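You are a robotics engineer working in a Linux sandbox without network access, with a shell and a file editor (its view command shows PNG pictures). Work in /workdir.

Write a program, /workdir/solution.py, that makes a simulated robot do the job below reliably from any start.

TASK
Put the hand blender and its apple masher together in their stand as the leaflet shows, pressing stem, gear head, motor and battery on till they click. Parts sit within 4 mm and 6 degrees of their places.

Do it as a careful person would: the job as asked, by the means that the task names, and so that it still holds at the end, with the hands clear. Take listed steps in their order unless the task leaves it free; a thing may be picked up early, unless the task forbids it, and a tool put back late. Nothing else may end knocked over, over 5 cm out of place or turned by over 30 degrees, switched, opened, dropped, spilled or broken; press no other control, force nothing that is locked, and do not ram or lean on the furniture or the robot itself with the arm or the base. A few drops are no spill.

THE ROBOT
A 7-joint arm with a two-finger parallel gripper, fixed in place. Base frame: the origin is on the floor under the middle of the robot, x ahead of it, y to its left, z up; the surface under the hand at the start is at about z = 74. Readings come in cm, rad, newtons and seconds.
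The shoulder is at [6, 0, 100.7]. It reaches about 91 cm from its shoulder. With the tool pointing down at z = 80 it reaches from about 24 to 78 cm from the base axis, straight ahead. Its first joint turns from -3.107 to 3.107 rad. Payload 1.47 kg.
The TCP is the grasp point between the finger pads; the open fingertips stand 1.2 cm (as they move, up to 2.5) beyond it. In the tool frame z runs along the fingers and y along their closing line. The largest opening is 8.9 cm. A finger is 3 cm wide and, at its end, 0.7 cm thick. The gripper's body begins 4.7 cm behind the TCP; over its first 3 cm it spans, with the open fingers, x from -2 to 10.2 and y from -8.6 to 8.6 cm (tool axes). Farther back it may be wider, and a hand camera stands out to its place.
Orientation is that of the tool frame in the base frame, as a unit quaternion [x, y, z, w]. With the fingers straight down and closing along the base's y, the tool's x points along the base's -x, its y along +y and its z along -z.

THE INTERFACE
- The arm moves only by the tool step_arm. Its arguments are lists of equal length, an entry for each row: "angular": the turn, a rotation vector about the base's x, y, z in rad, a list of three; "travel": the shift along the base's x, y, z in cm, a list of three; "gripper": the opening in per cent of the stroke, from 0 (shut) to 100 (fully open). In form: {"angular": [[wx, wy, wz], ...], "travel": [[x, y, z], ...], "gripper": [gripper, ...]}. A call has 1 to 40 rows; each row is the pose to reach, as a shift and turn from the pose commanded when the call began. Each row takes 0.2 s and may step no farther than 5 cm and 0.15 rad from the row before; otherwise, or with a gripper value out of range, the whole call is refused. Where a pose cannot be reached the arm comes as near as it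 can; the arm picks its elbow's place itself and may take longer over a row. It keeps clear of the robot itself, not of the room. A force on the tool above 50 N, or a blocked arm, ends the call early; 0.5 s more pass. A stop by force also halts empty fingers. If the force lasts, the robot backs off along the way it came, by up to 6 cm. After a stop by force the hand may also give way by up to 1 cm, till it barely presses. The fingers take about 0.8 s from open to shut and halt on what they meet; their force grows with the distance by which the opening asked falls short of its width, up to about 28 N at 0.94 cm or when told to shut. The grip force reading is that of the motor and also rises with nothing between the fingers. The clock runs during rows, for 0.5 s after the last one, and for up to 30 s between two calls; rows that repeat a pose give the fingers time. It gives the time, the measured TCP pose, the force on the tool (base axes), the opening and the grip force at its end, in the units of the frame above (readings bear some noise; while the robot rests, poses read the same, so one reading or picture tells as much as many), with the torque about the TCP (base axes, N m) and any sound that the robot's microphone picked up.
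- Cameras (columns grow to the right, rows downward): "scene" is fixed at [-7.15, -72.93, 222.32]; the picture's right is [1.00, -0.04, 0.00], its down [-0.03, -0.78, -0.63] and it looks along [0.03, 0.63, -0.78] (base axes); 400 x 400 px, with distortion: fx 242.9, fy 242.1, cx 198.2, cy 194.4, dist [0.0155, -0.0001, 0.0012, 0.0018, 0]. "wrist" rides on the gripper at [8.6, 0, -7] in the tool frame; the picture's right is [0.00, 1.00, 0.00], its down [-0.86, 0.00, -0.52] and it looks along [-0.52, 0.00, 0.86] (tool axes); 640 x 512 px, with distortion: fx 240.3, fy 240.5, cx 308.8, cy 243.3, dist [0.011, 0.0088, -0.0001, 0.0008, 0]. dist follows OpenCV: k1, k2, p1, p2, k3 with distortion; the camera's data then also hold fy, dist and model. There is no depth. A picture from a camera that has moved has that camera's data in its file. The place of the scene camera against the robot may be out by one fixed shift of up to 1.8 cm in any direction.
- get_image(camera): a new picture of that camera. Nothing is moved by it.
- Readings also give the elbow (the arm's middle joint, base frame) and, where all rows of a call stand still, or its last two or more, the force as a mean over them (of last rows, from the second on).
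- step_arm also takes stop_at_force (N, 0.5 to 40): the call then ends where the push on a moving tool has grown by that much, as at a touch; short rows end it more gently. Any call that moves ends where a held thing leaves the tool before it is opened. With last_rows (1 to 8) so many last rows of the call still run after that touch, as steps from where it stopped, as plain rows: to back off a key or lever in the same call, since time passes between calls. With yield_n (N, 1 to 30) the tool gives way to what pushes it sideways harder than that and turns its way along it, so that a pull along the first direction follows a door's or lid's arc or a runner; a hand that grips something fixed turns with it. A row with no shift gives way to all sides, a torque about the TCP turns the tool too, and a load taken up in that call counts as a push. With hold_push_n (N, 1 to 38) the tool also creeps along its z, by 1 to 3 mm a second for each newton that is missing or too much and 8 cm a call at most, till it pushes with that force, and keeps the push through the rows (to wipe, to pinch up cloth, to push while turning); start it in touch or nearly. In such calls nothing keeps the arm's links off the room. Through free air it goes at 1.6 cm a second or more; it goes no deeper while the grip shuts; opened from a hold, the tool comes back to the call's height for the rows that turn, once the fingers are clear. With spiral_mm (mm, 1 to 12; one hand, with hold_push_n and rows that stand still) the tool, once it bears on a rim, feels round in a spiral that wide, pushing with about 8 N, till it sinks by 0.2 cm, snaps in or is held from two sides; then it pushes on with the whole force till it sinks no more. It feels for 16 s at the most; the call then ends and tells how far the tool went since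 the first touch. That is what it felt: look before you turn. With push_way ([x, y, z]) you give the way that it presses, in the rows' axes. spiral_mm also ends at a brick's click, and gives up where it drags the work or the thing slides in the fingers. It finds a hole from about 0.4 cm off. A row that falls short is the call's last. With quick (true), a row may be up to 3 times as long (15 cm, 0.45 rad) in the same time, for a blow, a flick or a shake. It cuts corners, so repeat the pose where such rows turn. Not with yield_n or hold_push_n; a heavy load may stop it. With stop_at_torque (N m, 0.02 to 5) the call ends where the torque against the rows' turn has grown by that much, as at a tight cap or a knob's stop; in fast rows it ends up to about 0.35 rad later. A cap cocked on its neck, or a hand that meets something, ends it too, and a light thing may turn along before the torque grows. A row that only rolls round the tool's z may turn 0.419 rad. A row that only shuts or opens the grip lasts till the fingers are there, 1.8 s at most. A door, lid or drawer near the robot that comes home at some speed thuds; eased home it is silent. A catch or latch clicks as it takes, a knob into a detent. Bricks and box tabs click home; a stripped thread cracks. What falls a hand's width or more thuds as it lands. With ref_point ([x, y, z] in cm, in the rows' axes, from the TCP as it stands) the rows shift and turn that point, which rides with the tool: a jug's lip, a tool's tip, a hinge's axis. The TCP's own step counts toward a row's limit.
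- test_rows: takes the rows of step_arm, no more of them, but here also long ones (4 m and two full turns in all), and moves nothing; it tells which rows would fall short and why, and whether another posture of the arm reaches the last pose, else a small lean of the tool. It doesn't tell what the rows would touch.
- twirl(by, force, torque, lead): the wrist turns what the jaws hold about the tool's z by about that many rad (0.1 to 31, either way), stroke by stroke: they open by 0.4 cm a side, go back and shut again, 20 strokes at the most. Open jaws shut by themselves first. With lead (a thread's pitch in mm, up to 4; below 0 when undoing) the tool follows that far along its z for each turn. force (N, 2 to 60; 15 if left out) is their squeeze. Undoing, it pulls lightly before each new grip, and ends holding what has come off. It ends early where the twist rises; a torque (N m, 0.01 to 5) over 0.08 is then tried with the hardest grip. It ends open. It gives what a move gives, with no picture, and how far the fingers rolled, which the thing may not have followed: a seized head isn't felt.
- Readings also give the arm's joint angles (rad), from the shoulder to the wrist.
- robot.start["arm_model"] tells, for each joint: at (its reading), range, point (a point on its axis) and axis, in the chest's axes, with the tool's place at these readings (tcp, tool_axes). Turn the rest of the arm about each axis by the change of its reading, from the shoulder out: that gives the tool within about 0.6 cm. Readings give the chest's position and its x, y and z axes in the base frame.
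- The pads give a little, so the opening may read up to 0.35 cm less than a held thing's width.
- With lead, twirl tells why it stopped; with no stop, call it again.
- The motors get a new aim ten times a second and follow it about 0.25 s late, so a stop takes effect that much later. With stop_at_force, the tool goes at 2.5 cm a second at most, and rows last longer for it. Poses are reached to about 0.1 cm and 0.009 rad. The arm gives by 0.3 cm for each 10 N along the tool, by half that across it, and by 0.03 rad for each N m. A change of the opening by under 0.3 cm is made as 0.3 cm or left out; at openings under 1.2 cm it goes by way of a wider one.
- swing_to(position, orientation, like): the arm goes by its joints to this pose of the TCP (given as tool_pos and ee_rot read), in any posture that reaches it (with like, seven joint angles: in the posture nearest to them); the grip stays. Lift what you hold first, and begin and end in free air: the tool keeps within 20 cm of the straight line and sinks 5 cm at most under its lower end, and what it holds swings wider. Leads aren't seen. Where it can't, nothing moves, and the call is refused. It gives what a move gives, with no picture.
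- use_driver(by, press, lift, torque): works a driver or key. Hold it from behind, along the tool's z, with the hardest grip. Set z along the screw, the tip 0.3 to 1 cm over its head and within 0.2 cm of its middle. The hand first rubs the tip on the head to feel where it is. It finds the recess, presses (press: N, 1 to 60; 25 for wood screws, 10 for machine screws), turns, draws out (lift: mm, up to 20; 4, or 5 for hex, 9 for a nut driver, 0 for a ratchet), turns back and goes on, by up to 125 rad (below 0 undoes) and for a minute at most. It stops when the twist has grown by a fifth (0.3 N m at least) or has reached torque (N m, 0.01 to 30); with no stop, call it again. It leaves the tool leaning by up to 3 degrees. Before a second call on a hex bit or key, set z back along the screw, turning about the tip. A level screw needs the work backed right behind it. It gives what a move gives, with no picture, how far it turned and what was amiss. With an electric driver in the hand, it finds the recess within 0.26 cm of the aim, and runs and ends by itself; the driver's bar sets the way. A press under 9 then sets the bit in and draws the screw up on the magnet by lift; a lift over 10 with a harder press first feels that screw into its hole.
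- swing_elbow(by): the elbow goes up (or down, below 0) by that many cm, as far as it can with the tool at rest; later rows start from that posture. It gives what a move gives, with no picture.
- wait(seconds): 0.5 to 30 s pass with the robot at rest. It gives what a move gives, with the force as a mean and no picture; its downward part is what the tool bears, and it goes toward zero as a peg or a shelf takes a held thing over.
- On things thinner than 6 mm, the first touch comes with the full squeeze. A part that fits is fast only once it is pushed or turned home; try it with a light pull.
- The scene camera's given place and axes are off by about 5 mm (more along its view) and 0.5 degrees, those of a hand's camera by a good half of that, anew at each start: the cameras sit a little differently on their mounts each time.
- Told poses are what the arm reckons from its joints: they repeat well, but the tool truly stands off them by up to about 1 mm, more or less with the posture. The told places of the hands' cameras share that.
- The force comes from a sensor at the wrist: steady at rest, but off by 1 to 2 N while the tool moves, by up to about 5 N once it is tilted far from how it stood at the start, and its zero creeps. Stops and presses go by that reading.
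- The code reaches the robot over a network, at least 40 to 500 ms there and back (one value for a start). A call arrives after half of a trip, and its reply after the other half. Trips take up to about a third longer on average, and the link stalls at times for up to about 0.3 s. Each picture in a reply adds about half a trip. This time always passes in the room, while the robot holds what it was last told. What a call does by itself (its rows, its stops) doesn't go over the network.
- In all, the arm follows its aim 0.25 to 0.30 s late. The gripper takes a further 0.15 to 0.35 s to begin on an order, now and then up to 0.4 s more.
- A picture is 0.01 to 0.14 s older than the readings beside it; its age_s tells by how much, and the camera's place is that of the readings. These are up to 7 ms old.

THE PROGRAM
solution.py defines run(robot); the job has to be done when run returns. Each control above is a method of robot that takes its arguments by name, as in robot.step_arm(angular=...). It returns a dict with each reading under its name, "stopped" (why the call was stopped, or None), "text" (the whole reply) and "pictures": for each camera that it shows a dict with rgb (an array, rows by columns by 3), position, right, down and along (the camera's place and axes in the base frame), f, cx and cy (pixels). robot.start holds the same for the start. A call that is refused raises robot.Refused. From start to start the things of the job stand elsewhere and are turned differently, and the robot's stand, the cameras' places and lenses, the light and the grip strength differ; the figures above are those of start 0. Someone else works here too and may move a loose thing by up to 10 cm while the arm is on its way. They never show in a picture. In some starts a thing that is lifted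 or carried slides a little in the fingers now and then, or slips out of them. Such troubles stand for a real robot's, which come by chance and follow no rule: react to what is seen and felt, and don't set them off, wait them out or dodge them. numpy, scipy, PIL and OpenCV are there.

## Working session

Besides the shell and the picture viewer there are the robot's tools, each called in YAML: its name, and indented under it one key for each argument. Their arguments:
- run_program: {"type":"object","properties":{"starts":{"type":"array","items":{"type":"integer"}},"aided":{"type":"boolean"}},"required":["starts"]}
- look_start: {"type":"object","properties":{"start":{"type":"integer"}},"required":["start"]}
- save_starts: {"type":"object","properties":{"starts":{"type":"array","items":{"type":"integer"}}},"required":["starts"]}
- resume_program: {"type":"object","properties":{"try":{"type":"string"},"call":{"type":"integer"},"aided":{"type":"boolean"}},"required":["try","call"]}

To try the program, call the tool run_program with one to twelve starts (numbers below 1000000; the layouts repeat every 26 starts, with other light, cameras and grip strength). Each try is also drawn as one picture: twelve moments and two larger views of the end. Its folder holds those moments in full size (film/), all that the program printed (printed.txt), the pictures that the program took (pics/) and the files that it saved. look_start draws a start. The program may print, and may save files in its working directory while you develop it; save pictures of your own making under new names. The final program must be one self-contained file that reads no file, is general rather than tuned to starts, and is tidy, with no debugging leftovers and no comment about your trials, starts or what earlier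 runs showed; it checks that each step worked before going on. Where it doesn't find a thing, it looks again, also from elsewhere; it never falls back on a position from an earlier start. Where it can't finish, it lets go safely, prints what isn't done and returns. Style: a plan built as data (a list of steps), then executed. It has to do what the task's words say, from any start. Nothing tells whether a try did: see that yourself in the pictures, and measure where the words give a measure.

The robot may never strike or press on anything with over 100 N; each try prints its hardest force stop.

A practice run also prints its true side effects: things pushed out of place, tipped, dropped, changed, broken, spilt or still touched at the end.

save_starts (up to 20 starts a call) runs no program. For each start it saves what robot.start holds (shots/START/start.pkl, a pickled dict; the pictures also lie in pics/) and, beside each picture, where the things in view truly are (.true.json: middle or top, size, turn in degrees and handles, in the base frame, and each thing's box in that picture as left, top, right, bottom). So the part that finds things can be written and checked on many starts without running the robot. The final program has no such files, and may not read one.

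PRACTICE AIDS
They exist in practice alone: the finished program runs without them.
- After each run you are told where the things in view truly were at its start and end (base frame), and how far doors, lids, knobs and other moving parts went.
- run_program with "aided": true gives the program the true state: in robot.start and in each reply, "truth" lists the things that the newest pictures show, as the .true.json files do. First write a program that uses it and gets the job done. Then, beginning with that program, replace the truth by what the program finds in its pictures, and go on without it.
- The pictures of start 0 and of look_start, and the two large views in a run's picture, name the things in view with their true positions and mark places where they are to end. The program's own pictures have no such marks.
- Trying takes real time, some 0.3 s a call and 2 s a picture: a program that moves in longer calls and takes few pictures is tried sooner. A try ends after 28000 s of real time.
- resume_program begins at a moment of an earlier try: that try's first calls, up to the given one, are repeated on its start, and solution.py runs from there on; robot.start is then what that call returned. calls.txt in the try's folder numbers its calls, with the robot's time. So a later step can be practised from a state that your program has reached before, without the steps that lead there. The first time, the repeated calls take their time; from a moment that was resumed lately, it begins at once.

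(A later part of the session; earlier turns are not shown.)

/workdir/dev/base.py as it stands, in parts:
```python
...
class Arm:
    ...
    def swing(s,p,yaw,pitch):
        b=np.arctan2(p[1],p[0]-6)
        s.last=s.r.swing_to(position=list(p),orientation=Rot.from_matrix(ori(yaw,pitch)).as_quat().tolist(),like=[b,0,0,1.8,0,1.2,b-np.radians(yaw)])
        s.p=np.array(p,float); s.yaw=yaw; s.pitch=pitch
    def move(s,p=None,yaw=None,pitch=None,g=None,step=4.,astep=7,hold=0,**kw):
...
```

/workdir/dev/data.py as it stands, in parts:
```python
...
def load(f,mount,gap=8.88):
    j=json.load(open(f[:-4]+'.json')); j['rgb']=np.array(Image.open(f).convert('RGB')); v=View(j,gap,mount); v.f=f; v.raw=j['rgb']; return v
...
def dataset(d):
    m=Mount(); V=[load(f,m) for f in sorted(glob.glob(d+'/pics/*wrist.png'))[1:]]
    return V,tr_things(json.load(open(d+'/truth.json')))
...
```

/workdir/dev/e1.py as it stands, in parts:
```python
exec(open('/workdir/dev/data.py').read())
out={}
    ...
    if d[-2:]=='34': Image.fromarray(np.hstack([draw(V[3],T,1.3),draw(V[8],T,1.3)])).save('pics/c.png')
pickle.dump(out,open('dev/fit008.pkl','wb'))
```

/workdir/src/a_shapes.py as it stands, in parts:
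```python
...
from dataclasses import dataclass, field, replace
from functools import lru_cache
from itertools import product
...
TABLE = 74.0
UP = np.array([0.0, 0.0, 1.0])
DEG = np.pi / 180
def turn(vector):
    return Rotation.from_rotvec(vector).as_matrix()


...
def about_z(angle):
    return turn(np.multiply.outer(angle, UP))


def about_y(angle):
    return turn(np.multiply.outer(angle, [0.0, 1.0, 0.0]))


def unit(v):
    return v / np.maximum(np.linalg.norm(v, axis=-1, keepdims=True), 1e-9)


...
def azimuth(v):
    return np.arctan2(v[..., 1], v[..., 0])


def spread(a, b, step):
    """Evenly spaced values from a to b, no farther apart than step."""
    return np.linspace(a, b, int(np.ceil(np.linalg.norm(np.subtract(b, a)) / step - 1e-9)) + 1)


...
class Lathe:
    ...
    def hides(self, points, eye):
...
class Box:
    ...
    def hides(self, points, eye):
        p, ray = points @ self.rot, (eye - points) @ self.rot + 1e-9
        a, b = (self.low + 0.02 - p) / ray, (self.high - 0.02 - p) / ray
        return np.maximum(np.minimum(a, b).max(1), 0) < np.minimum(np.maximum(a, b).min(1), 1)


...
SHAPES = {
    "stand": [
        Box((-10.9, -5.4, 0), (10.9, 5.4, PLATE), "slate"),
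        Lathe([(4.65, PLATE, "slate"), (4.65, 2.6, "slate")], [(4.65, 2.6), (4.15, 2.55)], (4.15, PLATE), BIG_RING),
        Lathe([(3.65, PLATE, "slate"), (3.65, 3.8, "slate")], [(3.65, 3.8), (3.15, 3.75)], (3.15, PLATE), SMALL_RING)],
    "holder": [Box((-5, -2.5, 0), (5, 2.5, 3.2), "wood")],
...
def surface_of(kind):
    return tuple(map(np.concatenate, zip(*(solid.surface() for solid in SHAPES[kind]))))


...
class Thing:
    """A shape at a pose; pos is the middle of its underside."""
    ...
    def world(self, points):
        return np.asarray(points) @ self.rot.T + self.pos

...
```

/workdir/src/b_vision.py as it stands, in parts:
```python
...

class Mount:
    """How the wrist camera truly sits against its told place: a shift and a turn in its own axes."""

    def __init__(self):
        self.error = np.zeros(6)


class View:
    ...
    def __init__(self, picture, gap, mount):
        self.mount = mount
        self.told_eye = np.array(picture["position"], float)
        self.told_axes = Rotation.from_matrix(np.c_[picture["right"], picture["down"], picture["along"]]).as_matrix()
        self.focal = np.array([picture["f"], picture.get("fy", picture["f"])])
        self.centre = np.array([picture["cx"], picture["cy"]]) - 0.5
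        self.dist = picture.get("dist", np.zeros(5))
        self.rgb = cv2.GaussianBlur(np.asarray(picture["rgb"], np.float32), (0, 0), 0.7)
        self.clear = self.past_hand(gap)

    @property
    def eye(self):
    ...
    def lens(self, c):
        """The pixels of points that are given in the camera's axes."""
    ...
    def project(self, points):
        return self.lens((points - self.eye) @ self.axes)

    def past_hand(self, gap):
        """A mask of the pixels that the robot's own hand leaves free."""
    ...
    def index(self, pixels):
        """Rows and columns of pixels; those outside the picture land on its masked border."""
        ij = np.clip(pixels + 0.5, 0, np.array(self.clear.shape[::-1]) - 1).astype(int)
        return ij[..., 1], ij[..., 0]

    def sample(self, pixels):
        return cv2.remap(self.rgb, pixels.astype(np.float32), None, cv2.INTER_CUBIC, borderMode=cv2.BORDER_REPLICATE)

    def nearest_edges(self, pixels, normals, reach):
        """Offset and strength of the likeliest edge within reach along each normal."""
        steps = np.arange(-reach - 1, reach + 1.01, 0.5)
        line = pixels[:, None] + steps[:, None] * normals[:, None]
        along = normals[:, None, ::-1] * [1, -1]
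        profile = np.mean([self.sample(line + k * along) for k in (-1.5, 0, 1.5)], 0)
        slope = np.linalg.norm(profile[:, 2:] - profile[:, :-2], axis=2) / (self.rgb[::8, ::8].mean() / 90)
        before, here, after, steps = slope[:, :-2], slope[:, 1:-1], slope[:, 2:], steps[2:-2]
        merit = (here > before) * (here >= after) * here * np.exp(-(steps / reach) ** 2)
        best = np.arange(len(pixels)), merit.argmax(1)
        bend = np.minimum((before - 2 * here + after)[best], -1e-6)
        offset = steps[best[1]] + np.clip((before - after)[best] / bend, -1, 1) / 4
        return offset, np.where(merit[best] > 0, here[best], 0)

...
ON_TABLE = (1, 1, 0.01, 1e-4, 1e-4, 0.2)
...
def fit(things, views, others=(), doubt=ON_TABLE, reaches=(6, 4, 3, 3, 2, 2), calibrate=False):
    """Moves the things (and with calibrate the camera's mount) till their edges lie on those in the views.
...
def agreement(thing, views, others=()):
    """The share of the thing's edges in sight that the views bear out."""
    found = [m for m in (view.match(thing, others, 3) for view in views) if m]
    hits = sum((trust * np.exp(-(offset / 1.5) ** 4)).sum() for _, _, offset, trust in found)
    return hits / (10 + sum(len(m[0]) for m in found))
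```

View /workdir/pics/c.png

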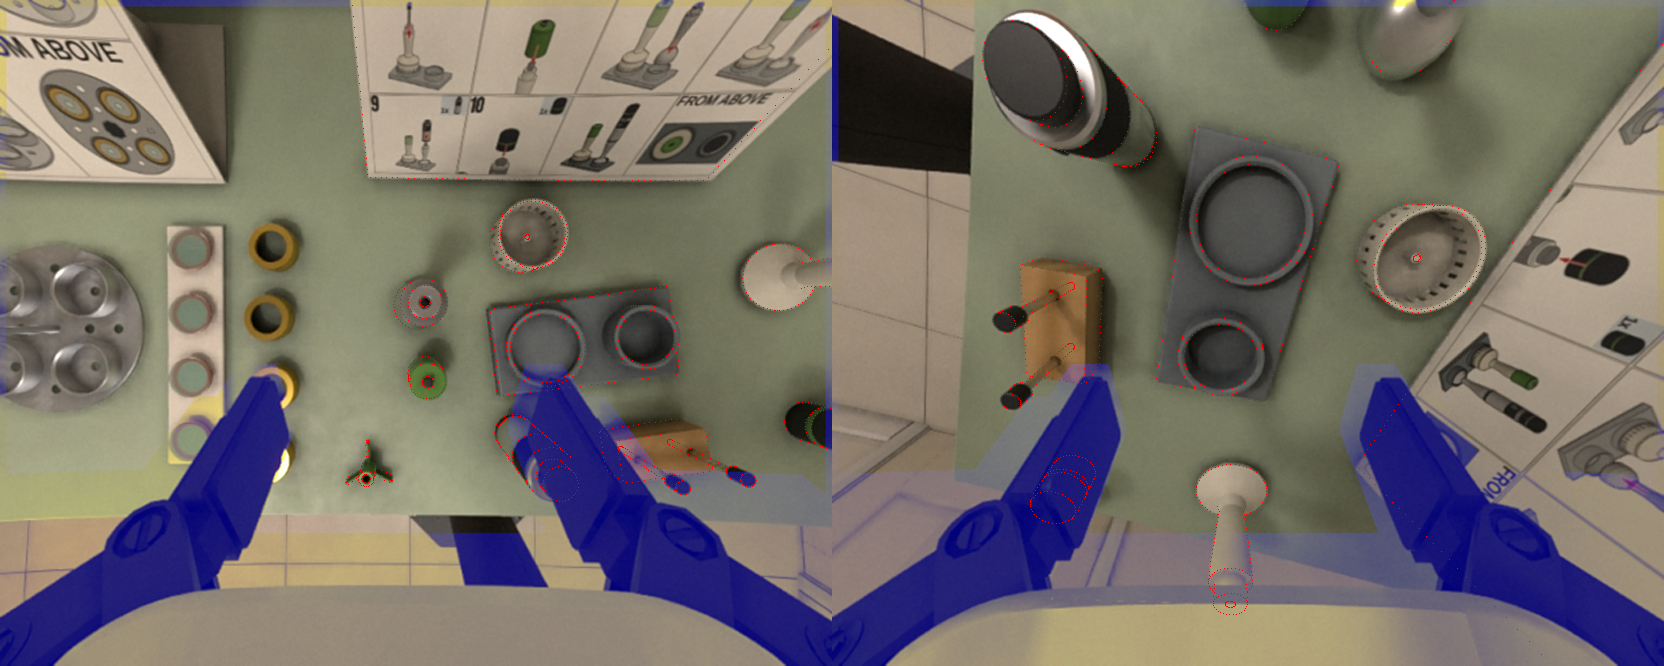

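```bash
cd /workdir; cat > dev/e2.py <<'EOF'
exec(open('/workdir/dev/data.py').read())
F=pickle.load(open('dev/fit008.pkl','rb')); S={}
def tones(rgb):
    l=np.log(rgb+8); return np.stack([l.mean(-1),l[...,1]-(l[...,0]+l[...,2])/2,l[...,0]-l[...,2]],-1)
for d in F:
    V,_=dataset(d); V[0].mount.error=F[d][0]; T=[Thing(*t) for t in F[d][1]]; refs=[]
    for v in V:
        f=tones(cv2.GaussianBlur(v.rgb,(0,0),.8))
        s=[t for t in T if t.kind=='stand'][0].pos
        g=np.stack(np.meshgrid(spread(-15,10,1),spread(-22,22,1),[0]),-1).reshape(-1,3)+s
        ok=v.clear[v.index(v.project(g))]&~np.any([t.hides(g,v.eye) for t in T],0)
        x=f[v.index(v.project(g[ok]))]; ref=np.median(x,0); refs.append(ref); S.setdefault('table',[]).append(x-ref)
        for t in T:
            P,C=surface_of(t.kind); P=t.world(P[::3]); C=C[::3]
            ok=v.clear[v.index(v.project(P))]&~np.any([o.hides(P,v.eye) for o in T],0)
            x=f[v.index(v.project(P))]-ref
            for c in set(C): S.setdefault(t.kind+':'+c,[]).append(x[ok&(C==c)])
    print(d[-2:],np.mean(refs,0),np.std(refs,0))
for k in sorted(S):
    x=np.vstack(S[k]); print(f'{k:16}',*[np.percentile(x[:,i],[5,25,50,75,95]).round(2) for i in range(3)])
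EOF
python3 dev/e2.py
```

```text
26 [4.552 0.103 0.053] [0.051 0.002 0.004]
28 [4.459 0.098 0.026] [0.067 0.003 0.002]
29 [4.45  0.116 0.126] [0.028 0.003 0.003]
30 [4.563 0.104 0.187] [0.051 0.001 0.004]
33 [4.764 0.11  0.013] [0.082 0.003 0.004]
34 [4.517 0.111 0.196] [0.053 0.002 0.004]
36 [4.636 0.085 0.17 ] [0.077 0.003 0.006]
44 [4.729 0.133 0.134] [0.075 0.001 0.003]
48 [4.488 0.112 0.024] [0.092 0.003 0.006]
49 [4.46  0.106 0.086] [0.056 0.001 0.003]
battery:any      [-1.07 -0.87 -0.7  -0.58 -0.35] [-0.02  0.02  0.08  0.2   0.29] [-0.03  0.01  0.04  0.1   0.18]
battery:black    [-1.36 -1.07 -0.9  -0.65 -0.36] [-0.12 -0.09 -0.04  0.    0.09] [-0.11 -0.07 -0.03  0.01  0.05]
cage:cream       [-0.61 -0.35 -0.16  0.01  0.19] [-0.09 -0.08 -0.07 -0.05 -0.02] [0.01 0.02 0.04 0.06 0.09]
foot:any         [-0.49 -0.28 -0.19 -0.09  0.05] [-0.07 -0.03 -0.01 -0.    0.01] [-0.06 -0.03 -0.01 -0.    0.02]
foot:steel       [-0.34 -0.12 -0.02  0.08  0.52] [-0.12 -0.1  -0.09 -0.06 -0.01] [-0.13 -0.05 -0.02 -0.    0.02]
gear head:black  [-1.32 -0.93 -0.77 -0.54 -0.18] [-0.1  -0.04  0.12  0.24  0.35] [-0.1  -0.06  0.02  0.12  0.21]
gear head:green  [-1.02 -0.69 -0.42 -0.21  0.03] [0.09 0.17 0.27 0.37 0.42] [0.02 0.08 0.16 0.23 0.28]
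holder:wood      [-0.92 -0.56 -0.27 -0.09  0.06] [-0.06 -0.04 -0.02 -0.01  0.02] [0.18 0.37 0.48 0.53 0.59]
leaflet:paper    [-0.61  0.04  0.24  0.34  0.46] [-0.11 -0.1  -0.1  -0.09 -0.07] [-0.09 -0.02 -0.    0.01  0.04]
motor:any        [-0.66 -0.44 -0.26 -0.14  0.  ] [-0.05 -0.01 -0.    0.    0.01] [-0.05 -0.03 -0.02 -0.    0.04]
motor:black      [-1.52 -1.21 -0.88 -0.6  -0.2 ] [-0.12 -0.1  -0.06 -0.02  0.02] [-0.13 -0.09 -0.05 -0.02  0.03]
motor:steel      [-0.61 -0.3  -0.14  0.02  0.53] [-0.12 -0.11 -0.1  -0.08 -0.05] [-0.12 -0.07 -0.03 -0.01  0.02]
paddle:green     [-1.32 -0.85 -0.54 -0.28 -0.03] [0.05 0.13 0.22 0.32 0.44] [0.   0.06 0.12 0.19 0.29]
rod:any          [-0.69 -0.51 -0.34 -0.22 -0.1 ] [-0.05 -0.04 -0.03 -0.02  0.  ] [0.13 0.38 0.5  0.57 0.65]
rod:black        [-1.24 -0.93 -0.72 -0.48 -0.25] [-0.12 -0.09 -0.06 -0.04 -0.01] [-0.1  -0.05  0.02  0.25  0.41]
stand:slate      [-1.07 -0.62 -0.42 -0.26 -0.13] [-0.11 -0.1  -0.1  -0.09 -0.05] [-0.19 -0.17 -0.16 -0.14 -0.08]
stem:cream       [-0.27 -0.04  0.12  0.24  0.38] [-0.09 -0.08 -0.08 -0.06 -0.04] [0.01 0.02 0.04 0.05 0.09]
table            [-0.46 -0.11  0.    0.06  0.18] [-0.02 -0.01  0.    0.    0.01] [-0.03 -0.01  0.    0.01  0.04]
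```

```bash
cd /workdir; python3 - <<'EOF'
s=open('src/b_vision.py').read()
s=s.replace('''    """How the wrist camera truly sits against its told place: a shift and a turn in its own axes."""

    def __init__(self):
        self.error = np.zeros(6)
''','''    """What the pictures have shown of the wrist camera itself."""

    def __init__(self):
        self.error = np.zeros(6)  # its shift and turn from its told place, in its own axes
        self.table_hue = None  # greenness and warmth of the bare table
''')
s=s.replace('''class Mount:''','''# Ranges of lightness, greenness and warmth, as log ratios to those of the bare table.
COLOURS = {
    "table": ((-1.2, 0.7), (-0.025, 0.03), (-0.06, 0.12)),
    "black": ((-9, -0.5), (-0.18, -0.02), (-0.16, 0.1)),
    "cream": ((-0.7, 0.9), (-0.12, -0.05), (0.0, 0.16)),
    "steel": ((-0.5, 2), (-0.15, -0.06), (-0.16, 0.02)),
    "green": ((-9, 0.6), (0.1, 0.8), (-0.02, 0.42)),
    "wood": ((-1.1, 0.6), (-0.1, 0.03), (0.33, 0.8)),
    "slate": ((-1.2, 0.1), (-0.15, -0.06), (-0.28, -0.1)),
    "paper": ((-0.2, 0.9), (-0.15, -0.07), (-0.08, 0.08)),
}
COLOUR_BLUR = (0.15, 0.02, 0.04)
DIRECTIONS = 8


class Mount:''')
s=s.replace('''    def sample(self, pixels):''','''    @cached_property
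    def tones(self):
        r, g, b = np.log(cv2.GaussianBlur(self.rgb, (0, 0), 0.8) + 8).transpose(2, 0, 1)
        return np.dstack([(r + g + b) / 3, g - (r + b) / 2, r - b])

    @cached_property
    def likeness(self):
        """For each pixel and each of COLOURS, how well they agree, from 0 to 1."""
        tones = self.tones - np.float32([0, *self.mount.table_hue])
        table = self.clear & (np.abs(tones[..., 1:]) < 0.03).all(2)
        tones[..., 0] -= np.median(tones[table if table.sum() > 2000 else self.clear, 0])
        maps = []
        for ranges in COLOURS.values():
            low, high = np.float32(ranges).T
            maps.append(np.exp(-(((tones - np.clip(tones, low, high)) / np.float32(COLOUR_BLUR)) ** 2).sum(2)))
        return np.dstack(maps).astype(np.float16)

    @cached_property
    def edginess(self):
        """For each pixel and each direction, whether an edge runs that way nearby, from 0 to 1."""
        gx, gy = (cv2.Sobel(self.rgb, -1, *order) / (4 * self.exposure) for order in ((1, 0), (0, 1)))
        tensor = ((gx + 1j * gy) ** 2).sum(2)
        strength, angle = np.clip((np.sqrt(np.abs(tensor)) - 4) / 10, 0, 1), np.angle(-tensor)
        maps = [strength * np.maximum(np.cos(angle - 2 * np.pi * k / DIRECTIONS), 0) ** 2 for k in range(DIRECTIONS)]
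        maps = [cv2.GaussianBlur(cv2.dilate(np.float32(m), np.ones((3, 3))), (0, 0), 1.5) for m in maps]
        return np.dstack(maps).astype(np.float16)

    def sample(self, pixels):''')
s=s.replace("(self.rgb[::8, ::8].mean() / 90)","self.exposure").replace("        self.clear = self.past_hand(gap)\n","        self.clear = self.past_hand(gap)\n        self.exposure = float(self.rgb[self.clear].mean()) / 100\n")
open('src/b_vision.py','w').write(s)
s=open('src/a_shapes.py').read()
s=s.replace("import lru_cache","import cached_property, lru_cache")
open('src/a_shapes.py','w').write(s)
EOF
cat > src/c_search.py <<'EOF'


# ---------------------------------------------------------------- search

def middle_of(kind):
    cloud = surface_of(kind)[0]
    return np.r_[cloud[:, :2].mean(0), (cloud[:, 2].min() + cloud[:, 2].max()) / 2]


def thin(items, count):
    return items[np.linspace(0, len(items) - 1, count).astype(int)]


@lru_cache(None)
def template(kind, way):
    """What a shape shows from one way: points within it and their colours, points around it, and edges."""
    thing, way = Thing(kind, np.zeros(3)), unit(np.array(way, float))
    eye = middle_of(kind) + 35 * way
    points, colours = (thin(a, 1201) for a in surface_of(kind))
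    seen = (colours != "any") & ~thing.hides(points, eye)
    if seen.any():
        points, colours = points[seen], colours[seen]
    cells = np.round((points - np.outer(points @ way, way)) / 0.5)
    chosen = thin(np.unique(cells, axis=0, return_index=True)[1], 24)
    edges, tangents = thing.edges(eye)
    aside = 0.8 * unit(np.cross(tangents, way))
    around = np.vstack([edges + aside, edges - aside])
    around = around[~thing.hides(2 * around - eye, eye)]
    codes = np.array([list(COLOURS).index(c) if c in COLOURS else 0 for c in colours[chosen]])
    return points[chosen], codes, thin(around, 16), thin(edges, 48), thin(edges + 0.05 * tangents, 48)


def resemblance(kind, pos, rot, views, shape=True):
    """How much the views look as if such a thing stood at each of the poses; without shape, by colour alone."""
    total, weight = np.zeros(len(pos)), np.full(len(pos), 0.1 * len(views))
    for view in views:
        ways = np.round(3 * unit(np.einsum("ni,nij->nj", view.eye - pos, rot) - middle_of(kind))).astype(int)
        _, first, which = np.unique(ways @ [1, 8, 64], return_index=True, return_inverse=True)
        inner, codes, around, edges, ahead = map(np.array, zip(*(template(kind, tuple(w)) for w in ways[first])))
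        axes, origin = rot.transpose(0, 2, 1) @ view.axes, ((pos - view.eye) @ view.axes)[:, None]

        def pixels(points):
            return view.lens(points[which] @ axes + origin)

        def mean(maps, where, layer):
            row, column = view.index(where)
            seen = view.clear[row, column]
            return (maps[row, column, layer] * seen).sum(1, float) / (seen.sum(1) + 1), seen.mean(1)

        score, seen = mean(view.likeness, pixels(inner), codes[which])
        if shape:
            where = pixels(edges)
            direction = np.round(azimuth(pixels(ahead) - where) / np.pi * DIRECTIONS).astype(int) % DIRECTIONS
            score *= mean(view.edginess, where, direction)[0] * (0.3 + 0.7 * mean(view.likeness, pixels(around), 0)[0])
        total += score * seen ** 2
        weight += seen ** 2
    return total / weight


def quality(thing, views, others=()):
    """How sure the views make it that the thing is at its pose, from 0 to 1."""
    colour = resemblance(thing.kind, thing.pos[None], thing.rot[None], views, shape=False)[0]
    return agreement(thing, views, others) * np.sqrt(colour)


def grid(low, high, step):
    x, y = np.meshgrid(spread(low[0], high[0], step), spread(low[1], high[1], step), indexing="ij")
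    return np.stack([x, y, np.full_like(x, TABLE)], -1)


def resting_poses(kind, low, high, tilts=(0,)):
    """A lattice of the poses in which the thing may rest with its middle over a patch of the table."""
    cloud, middle = surface_of(kind)[0], middle_of(kind)
    spots = grid(low, high, np.clip(np.ptp(cloud[:, 1]) / 5, 0.6, 3)).reshape(-1, 3)
    pos, rots = [], []
    for tilt in tilts:
        for yaw in YAWS.get(kind, [0]) if tilt in (0, 180) else range(0, 360, 15):
            rot = about_z(yaw * DEG) @ about_y(-tilt * DEG)
            pos.append(spots - np.r_[(rot @ middle)[:2], (cloud @ rot[2]).min() if tilt else 0])
            rots.append(np.tile(rot, (len(spots), 1, 1)))
    return np.vstack(pos), np.vstack(rots)


YAWS = {"stand": range(0, 360, 15), "holder": range(0, 180, 15), "paddle": range(0, 120, 15),
        "leaflet": range(-20, 21, 10)}


def search(kind, pos, rot, views, others=(), doubt=ON_TABLE, count=4):
    """The best distinct matches that grow out of the given poses, as (quality, thing), best first."""
    middle, size = middle_of(kind), np.ptp(surface_of(kind)[0], axis=0).max()
    likely = np.argsort(-resemblance(kind, pos, rot, views, shape=False))[:4000]
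    pos, rot = pos[likely], rot[likely]

    def distinct(scores, number):
        marks = pos + rot @ (middle + size / 4 * (np.array([1, 0, 0]) if kind == "stand" else UP))
        chosen, left = [], np.argsort(-scores)
        while len(left) and len(chosen) < number:
            chosen.append(left[0])
            left = left[np.linalg.norm(marks[left] - marks[left[0]], axis=1) > size / 5]
        return pos[chosen], rot[chosen]

    pos, rot = distinct(resemblance(kind, pos, rot, views), 4 * count)
    random, seeds, tries = np.random.default_rng(0), np.arange(len(pos)), 30
    for radius in np.geomspace(max(0.5, size / 20), 0.12, 6):
        change = random.normal(size=(len(pos), tries, 6)) * np.minimum(doubt, radius * np.repeat([1, 2 / size], 3))
        change[:, 0] = 0
        change = change.reshape(-1, 6)
        centres = np.repeat(pos + rot @ middle, tries, 0) + change[:, :3]
        rot = turn(change[:, 3:]) @ np.repeat(rot, tries, 0)
        pos = centres - rot @ middle
        scores = resemblance(kind, pos, rot, views)
        best = seeds * tries + scores.reshape(-1, tries).argmax(1)
        pos, rot, scores = pos[best], rot[best], scores[best]
    found = []
    for pose in zip(*distinct(scores, count)):
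        thing = Thing(kind, *pose)
        fit([thing], views, others, doubt, reaches=(5, 4, 3, 2))
        found.append((quality(thing, views, others), thing))
    return sorted(found, key=lambda pair: -pair[0])


def table_hue(views, low, high):
    """Greenness and warmth of the table: it fills the greener half of what the views show of a patch."""
    tones = []
    for view in views:
        where = view.index(view.project(grid(low, high, 1)))
        tones.append(view.tones[where][view.clear[where]])
    tones = np.vstack(tones)
    return np.median(tones[tones[:, 1] > np.percentile(tones[:, 1], 80) - 0.03, 1:], 0)
EOF
cat > dev/e3.py <<'EOF'
exec(open('/workdir/dev/data.py').read())
for d in sorted(glob.glob(sys.argv[1])):
    V,T=dataset(d); V=V[:6]; t0=time.time(); V[0].mount.table_hue=table_hue(V,(38,-20),(68,28)); o=''
    for k in SHAPES:
        if k=='rod': continue
        f=search(k,*resting_poses(k,*(((55,-40),(110,100)) if k=='leaflet' else ((24,-48),(88,52)))),V)
        e=[min(np.linalg.norm(t.pos-x.pos)+(k=='stand')*np.linalg.norm(t.rot-x.rot) for x in T if x.kind==k) for q,t in f]
        good=[q for (q,t),x in zip(f,e) if x<1]; bad=[q for (q,t),x in zip(f,e) if x>=1]
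        o+=f' {k[:3]} {max(good+[0]):.2f}/{max(bad+[0]):.2f}'
    print(d[-2:],round(time.time()-t0,1),o.replace('0.','.'))
EOF
python3 dev/e3.py 'runs/008_*'
```

```text
26 10.5  sta .56/.32 hol .50/.30 lea .43/.27 cag .47/.31 pad .48/.22 ste .61/.24 gea .54/.16 foo .46/.26 mot .51/.16 bat .51/.27
28 8.8  sta .54/.36 hol .42/.24 lea .53/.35 cag .60/.28 pad .31/.23 ste .62/.32 gea .35/.15 foo .37/.36 mot .43/.27 bat .56/.28
29 8.9  sta .70/.41 hol .66/.33 lea .40/.29 cag .62/.25 pad .55/.18 ste .65/.28 gea .62/.18 foo .40/.29 mot .62/.20 bat .51/.29
30 9.0  sta .61/.35 hol .62/.31 lea .42/.24 cag .68/.24 pad .54/.23 ste .69/.25 gea .66/.18 foo .49/.25 mot .56/.19 bat .60/.19
33 9.0  sta .47/.30 hol .43/.25 lea .37/.18 cag .55/.27 pad .43/.26 ste .41/.28 gea .42/.18 foo .52/.30 mot .46/.18 bat .45/.24
34 9.3  sta .59/.33 hol .51/.31 lea .43/.34 cag .58/.26 pad .45/.23 ste .64/.27 gea .54/.19 foo .44/.24 mot .41/.19 bat .41/.31
36 9.3  sta .70/.40 hol .60/.32 lea .40/.24 cag .60/.26 pad .59/.20 ste .71/.34 gea .68/.18 foo .53/.29 mot .61/.20 bat .55/.36
44 8.5  sta .64/.42 hol .60/.36 lea .26/.09 cag .69/.23 pad .55/.24 ste .66/.26 gea .62/.15 foo .51/.36 mot .58/.19 bat .61/.27
48 7.9  sta .69/.39 hol .53/.28 lea .58/.34 cag .66/.30 pad .61/.22 ste .73/.32 gea .68/.16 foo .62/.32 mot .58/.26 bat .58/.31
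49 8.1  sta .53/.35 hol .51/.35 lea .49/.31 cag .59/.26 pad .52/.21 ste .69/.28 gea .55/.17 foo .43/.26 mot .50/.23 bat .48/.30
```

```bash
cd /workdir; cat > dev/t3.py <<'EOF'
def run(robot):
    a=Arm(robot)
    a.move([a.p[0],a.p[1],108])
    a.swing([46,0,106],0,0)
    def t(**k):
        r=robot.test_rows(**k); print({k:v for k,v in r.items() if k!='pictures'})
    t(angular=[[0,0,0],[0,0,2.5],[0,0,0]],travel=[[-5,0,0],[-5,0,0],[60,0,0]],gripper=[100]*3)
    t(angular=[[0,0,0]],travel=[[-5,0,0]],gripper=[100])
    t(angular=[[0,0,2],[0,0,3.6]],travel=[[0,0,0]]*2,gripper=[100]*2)
    for p,y,pt in [((50,0,100),0,80),((50,0,100),80,80),((50,0,100),0,0),((50,0,100),120,-75),((45,0,100),-120,-50),((45,0,100),-60,55),((45,0,100),0,0)]:
        a.move(p,y,pt); print(p,y,pt,a.last['clock'],a.last['joint angles'],a.last['elbow'])
    r=robot.swing_elbow(by=30); print(r['text'][:600])
EOF
cat dev/base.py dev/t3.py > solution.py
```

```text
(no output)
```

run_program:
  starts: [3]
  aided: true

```text
start 3: the program crashed; ended at 17 s after 10 calls; force stops 0; side effects: none; picture: runs/009_start3/film.png
truly, at the start (base frame, cm): blender stand middle [62.9, -8.1, 75.9], turned 58.0 degrees; mashing cage middle [59.2, -30.3, 75.8], turned -11.0 degrees; mashing paddle middle [44.8, 0.9, 75.7], turned 37.0 degrees; drive rod middle [44.6, -15.8, 78.7], turned 106.0 degrees; blending foot middle [72.6, 15.3, 81.0], turned 34.0 degrees; drive rod middle [46.3, -21.5, 78.7], turned 106.0 degrees; masher stem middle [74.1, -35.1, 79.6], turned 64.0 degrees; gear head middle [51.4, 16.2, 76.6], turned -138.0 degrees; motor unit middle [61.7, 12.7, 80.0], turned 52.0 degrees; battery pack middle [44.5, -31.7, 76.3], turned -159.0 degrees; rod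 holder middle [45.4, -18.7, 75.6], turned -74.0 degrees
truly, at the end (base frame, cm): blender stand middle [62.9, -8.1, 75.9], turned 58.0 degrees; mashing cage middle [59.2, -30.3, 75.8], turned -11.0 degrees; mashing paddle middle [44.8, 0.9, 75.7], turned 37.0 degrees; drive rod middle [44.6, -15.8, 78.7], turned 106.0 degrees; blending foot middle [72.6, 15.3, 81.0], turned 34.0 degrees; drive rod middle [46.3, -21.5, 78.7], turned 106.0 degrees; masher stem middle [74.1, -35.1, 79.6], turned 64.0 degrees; gear head middle [51.4, 16.2, 76.6], turned -138.0 degrees; motor unit middle [61.7, 12.7, 80.0], turned 52.0 degrees; battery pack middle [44.5, -31.7, 76.3], turned -159.0 degrees; rod holder middle [45.4, -18.7, 75.6], turned -74.0 degrees; screw band middle [55.5, 28.3, 75.0], turned 90.0 degrees; screw band middle [46.8, 28.9, 75.0], turned 90.0 degrees; screw band middle [64.2, 28.9, 75.0], turned 90.0 degrees
ot_top_z': [74.0, 85.3]}, {'name': 'gear head', 'centre': [51.4, 16.2, 76.6], 'size': [4.4, 4.4, 5.2], 'yaw': -138.0, 'tilt': 0, 'foot_top_z': [74.0, 79.2]}, {'name': 'motor unit', 'centre': [61.7, 12.7, 80.0], 'size': [4.8, 4.8, 12.0], 'yaw': 52.0, 'tilt': 0, 'foot_top_z': [74.0, 86.0]}, {'name': 'battery pack', 'centre': [44.5, -31.7, 76.3], 'size': [4.8, 4.8, 4.7], 'yaw': -159.0, 'tilt': 0, 'foot_top_z': [74.0, 78.7]}, {'name': 'rod holder', 'centre': [45.4, -18.7, 75.6], 'size': [10.0, 5.0, 3.2], 'yaw': -74.0, 'tilt': 0, 'foot_top_z': [74.0, 77.2]}, {'name': 'screw band', 'centre': [46.8, 28.9, 75.0], 'size': [5.7, 5.7, 2.1], 'yaw': 90.0, 'tilt': 0, 'foot_top_z': [74.0, 76.1]}, {'name': 'screw band', 'centre': [55.5, 28.3, 75.0], 'size': [5.7, 5.7, 2.1], 'yaw': 90.0, 'tilt': 0, 'foot_top_z': [74.0, 76.1]}]}
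(50, 0, 100) 0 80 7.9 [0.068, 0.037, -0.08, 2.978, -0.023, -1.272, 0.003] [12.3, -0.0, 129.8]
(50, 0, 100) 80 80 10.9 [-0.539, 0.709, 0.01, 1.735, -1.953, -1.653, 0.651] [25.8, -11.81, 119.48]
(50, 0, 100) 0 0 15.0 [0.218, 0.424, -0.323, 1.407, -3.005, -1.333, 3.032] [22.61, 2.01, 125.37]
  ! 16.6 [49.96, -0.0, 99.95] 8.88  {'out of reach, approached as far as the arm can': 'row 5 (row 5: joint 5, 6 at its end (1 is at the shoulder); short by 0.1 cm and 0.052 rad)'}
(50, 0, 100) 120 -75 16.6 [0.234, 0.698, -0.358, 1.075, -3.054, -1.648, 2.615] [28.39, 3.5, 120.0]
Traceback (most recent call last):
  File "solution.py", line 50, in run
    a.move(p,y,pt); print(p,y,pt,a.last['clock'],a.last['joint angles'],a.last['elbow'])
    ~~~~~~^^^^^^^^
  File "solution.py", line 31, in move
    s.last=s.r.step_arm(angular=[Rot.from_matrix(ori(s.yaw+f*(yaw-s.yaw),s.pitch+f*(pitch-s.pitch))@R0.T).as_rotvec().tolist() for f in fr],travel=[(d*f).tolist() for f in fr],gripper=[float(g)]*len(fr),**kw)
           ~~~~~~~~~~~~^^^^^^^^^^^^^^^^^^^^^^^^^^^^^^^^^^^^^^^^^^^^^^^^^^^^^^^^^^^^^^^^^^^^^^^^^^^^^^^^^^^^^^^^^^^^^^^^^^^^^^^^^^^^^^^^^^^^^^^^^^^^^^^^^^^^^^^^^^^^^^^^^^^^^^^^^^^^^^^^^^^^^^^^^^^^^^^^^^^^^^^^^
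Refused: row 1 steps farther than a row can; nothing moved
```

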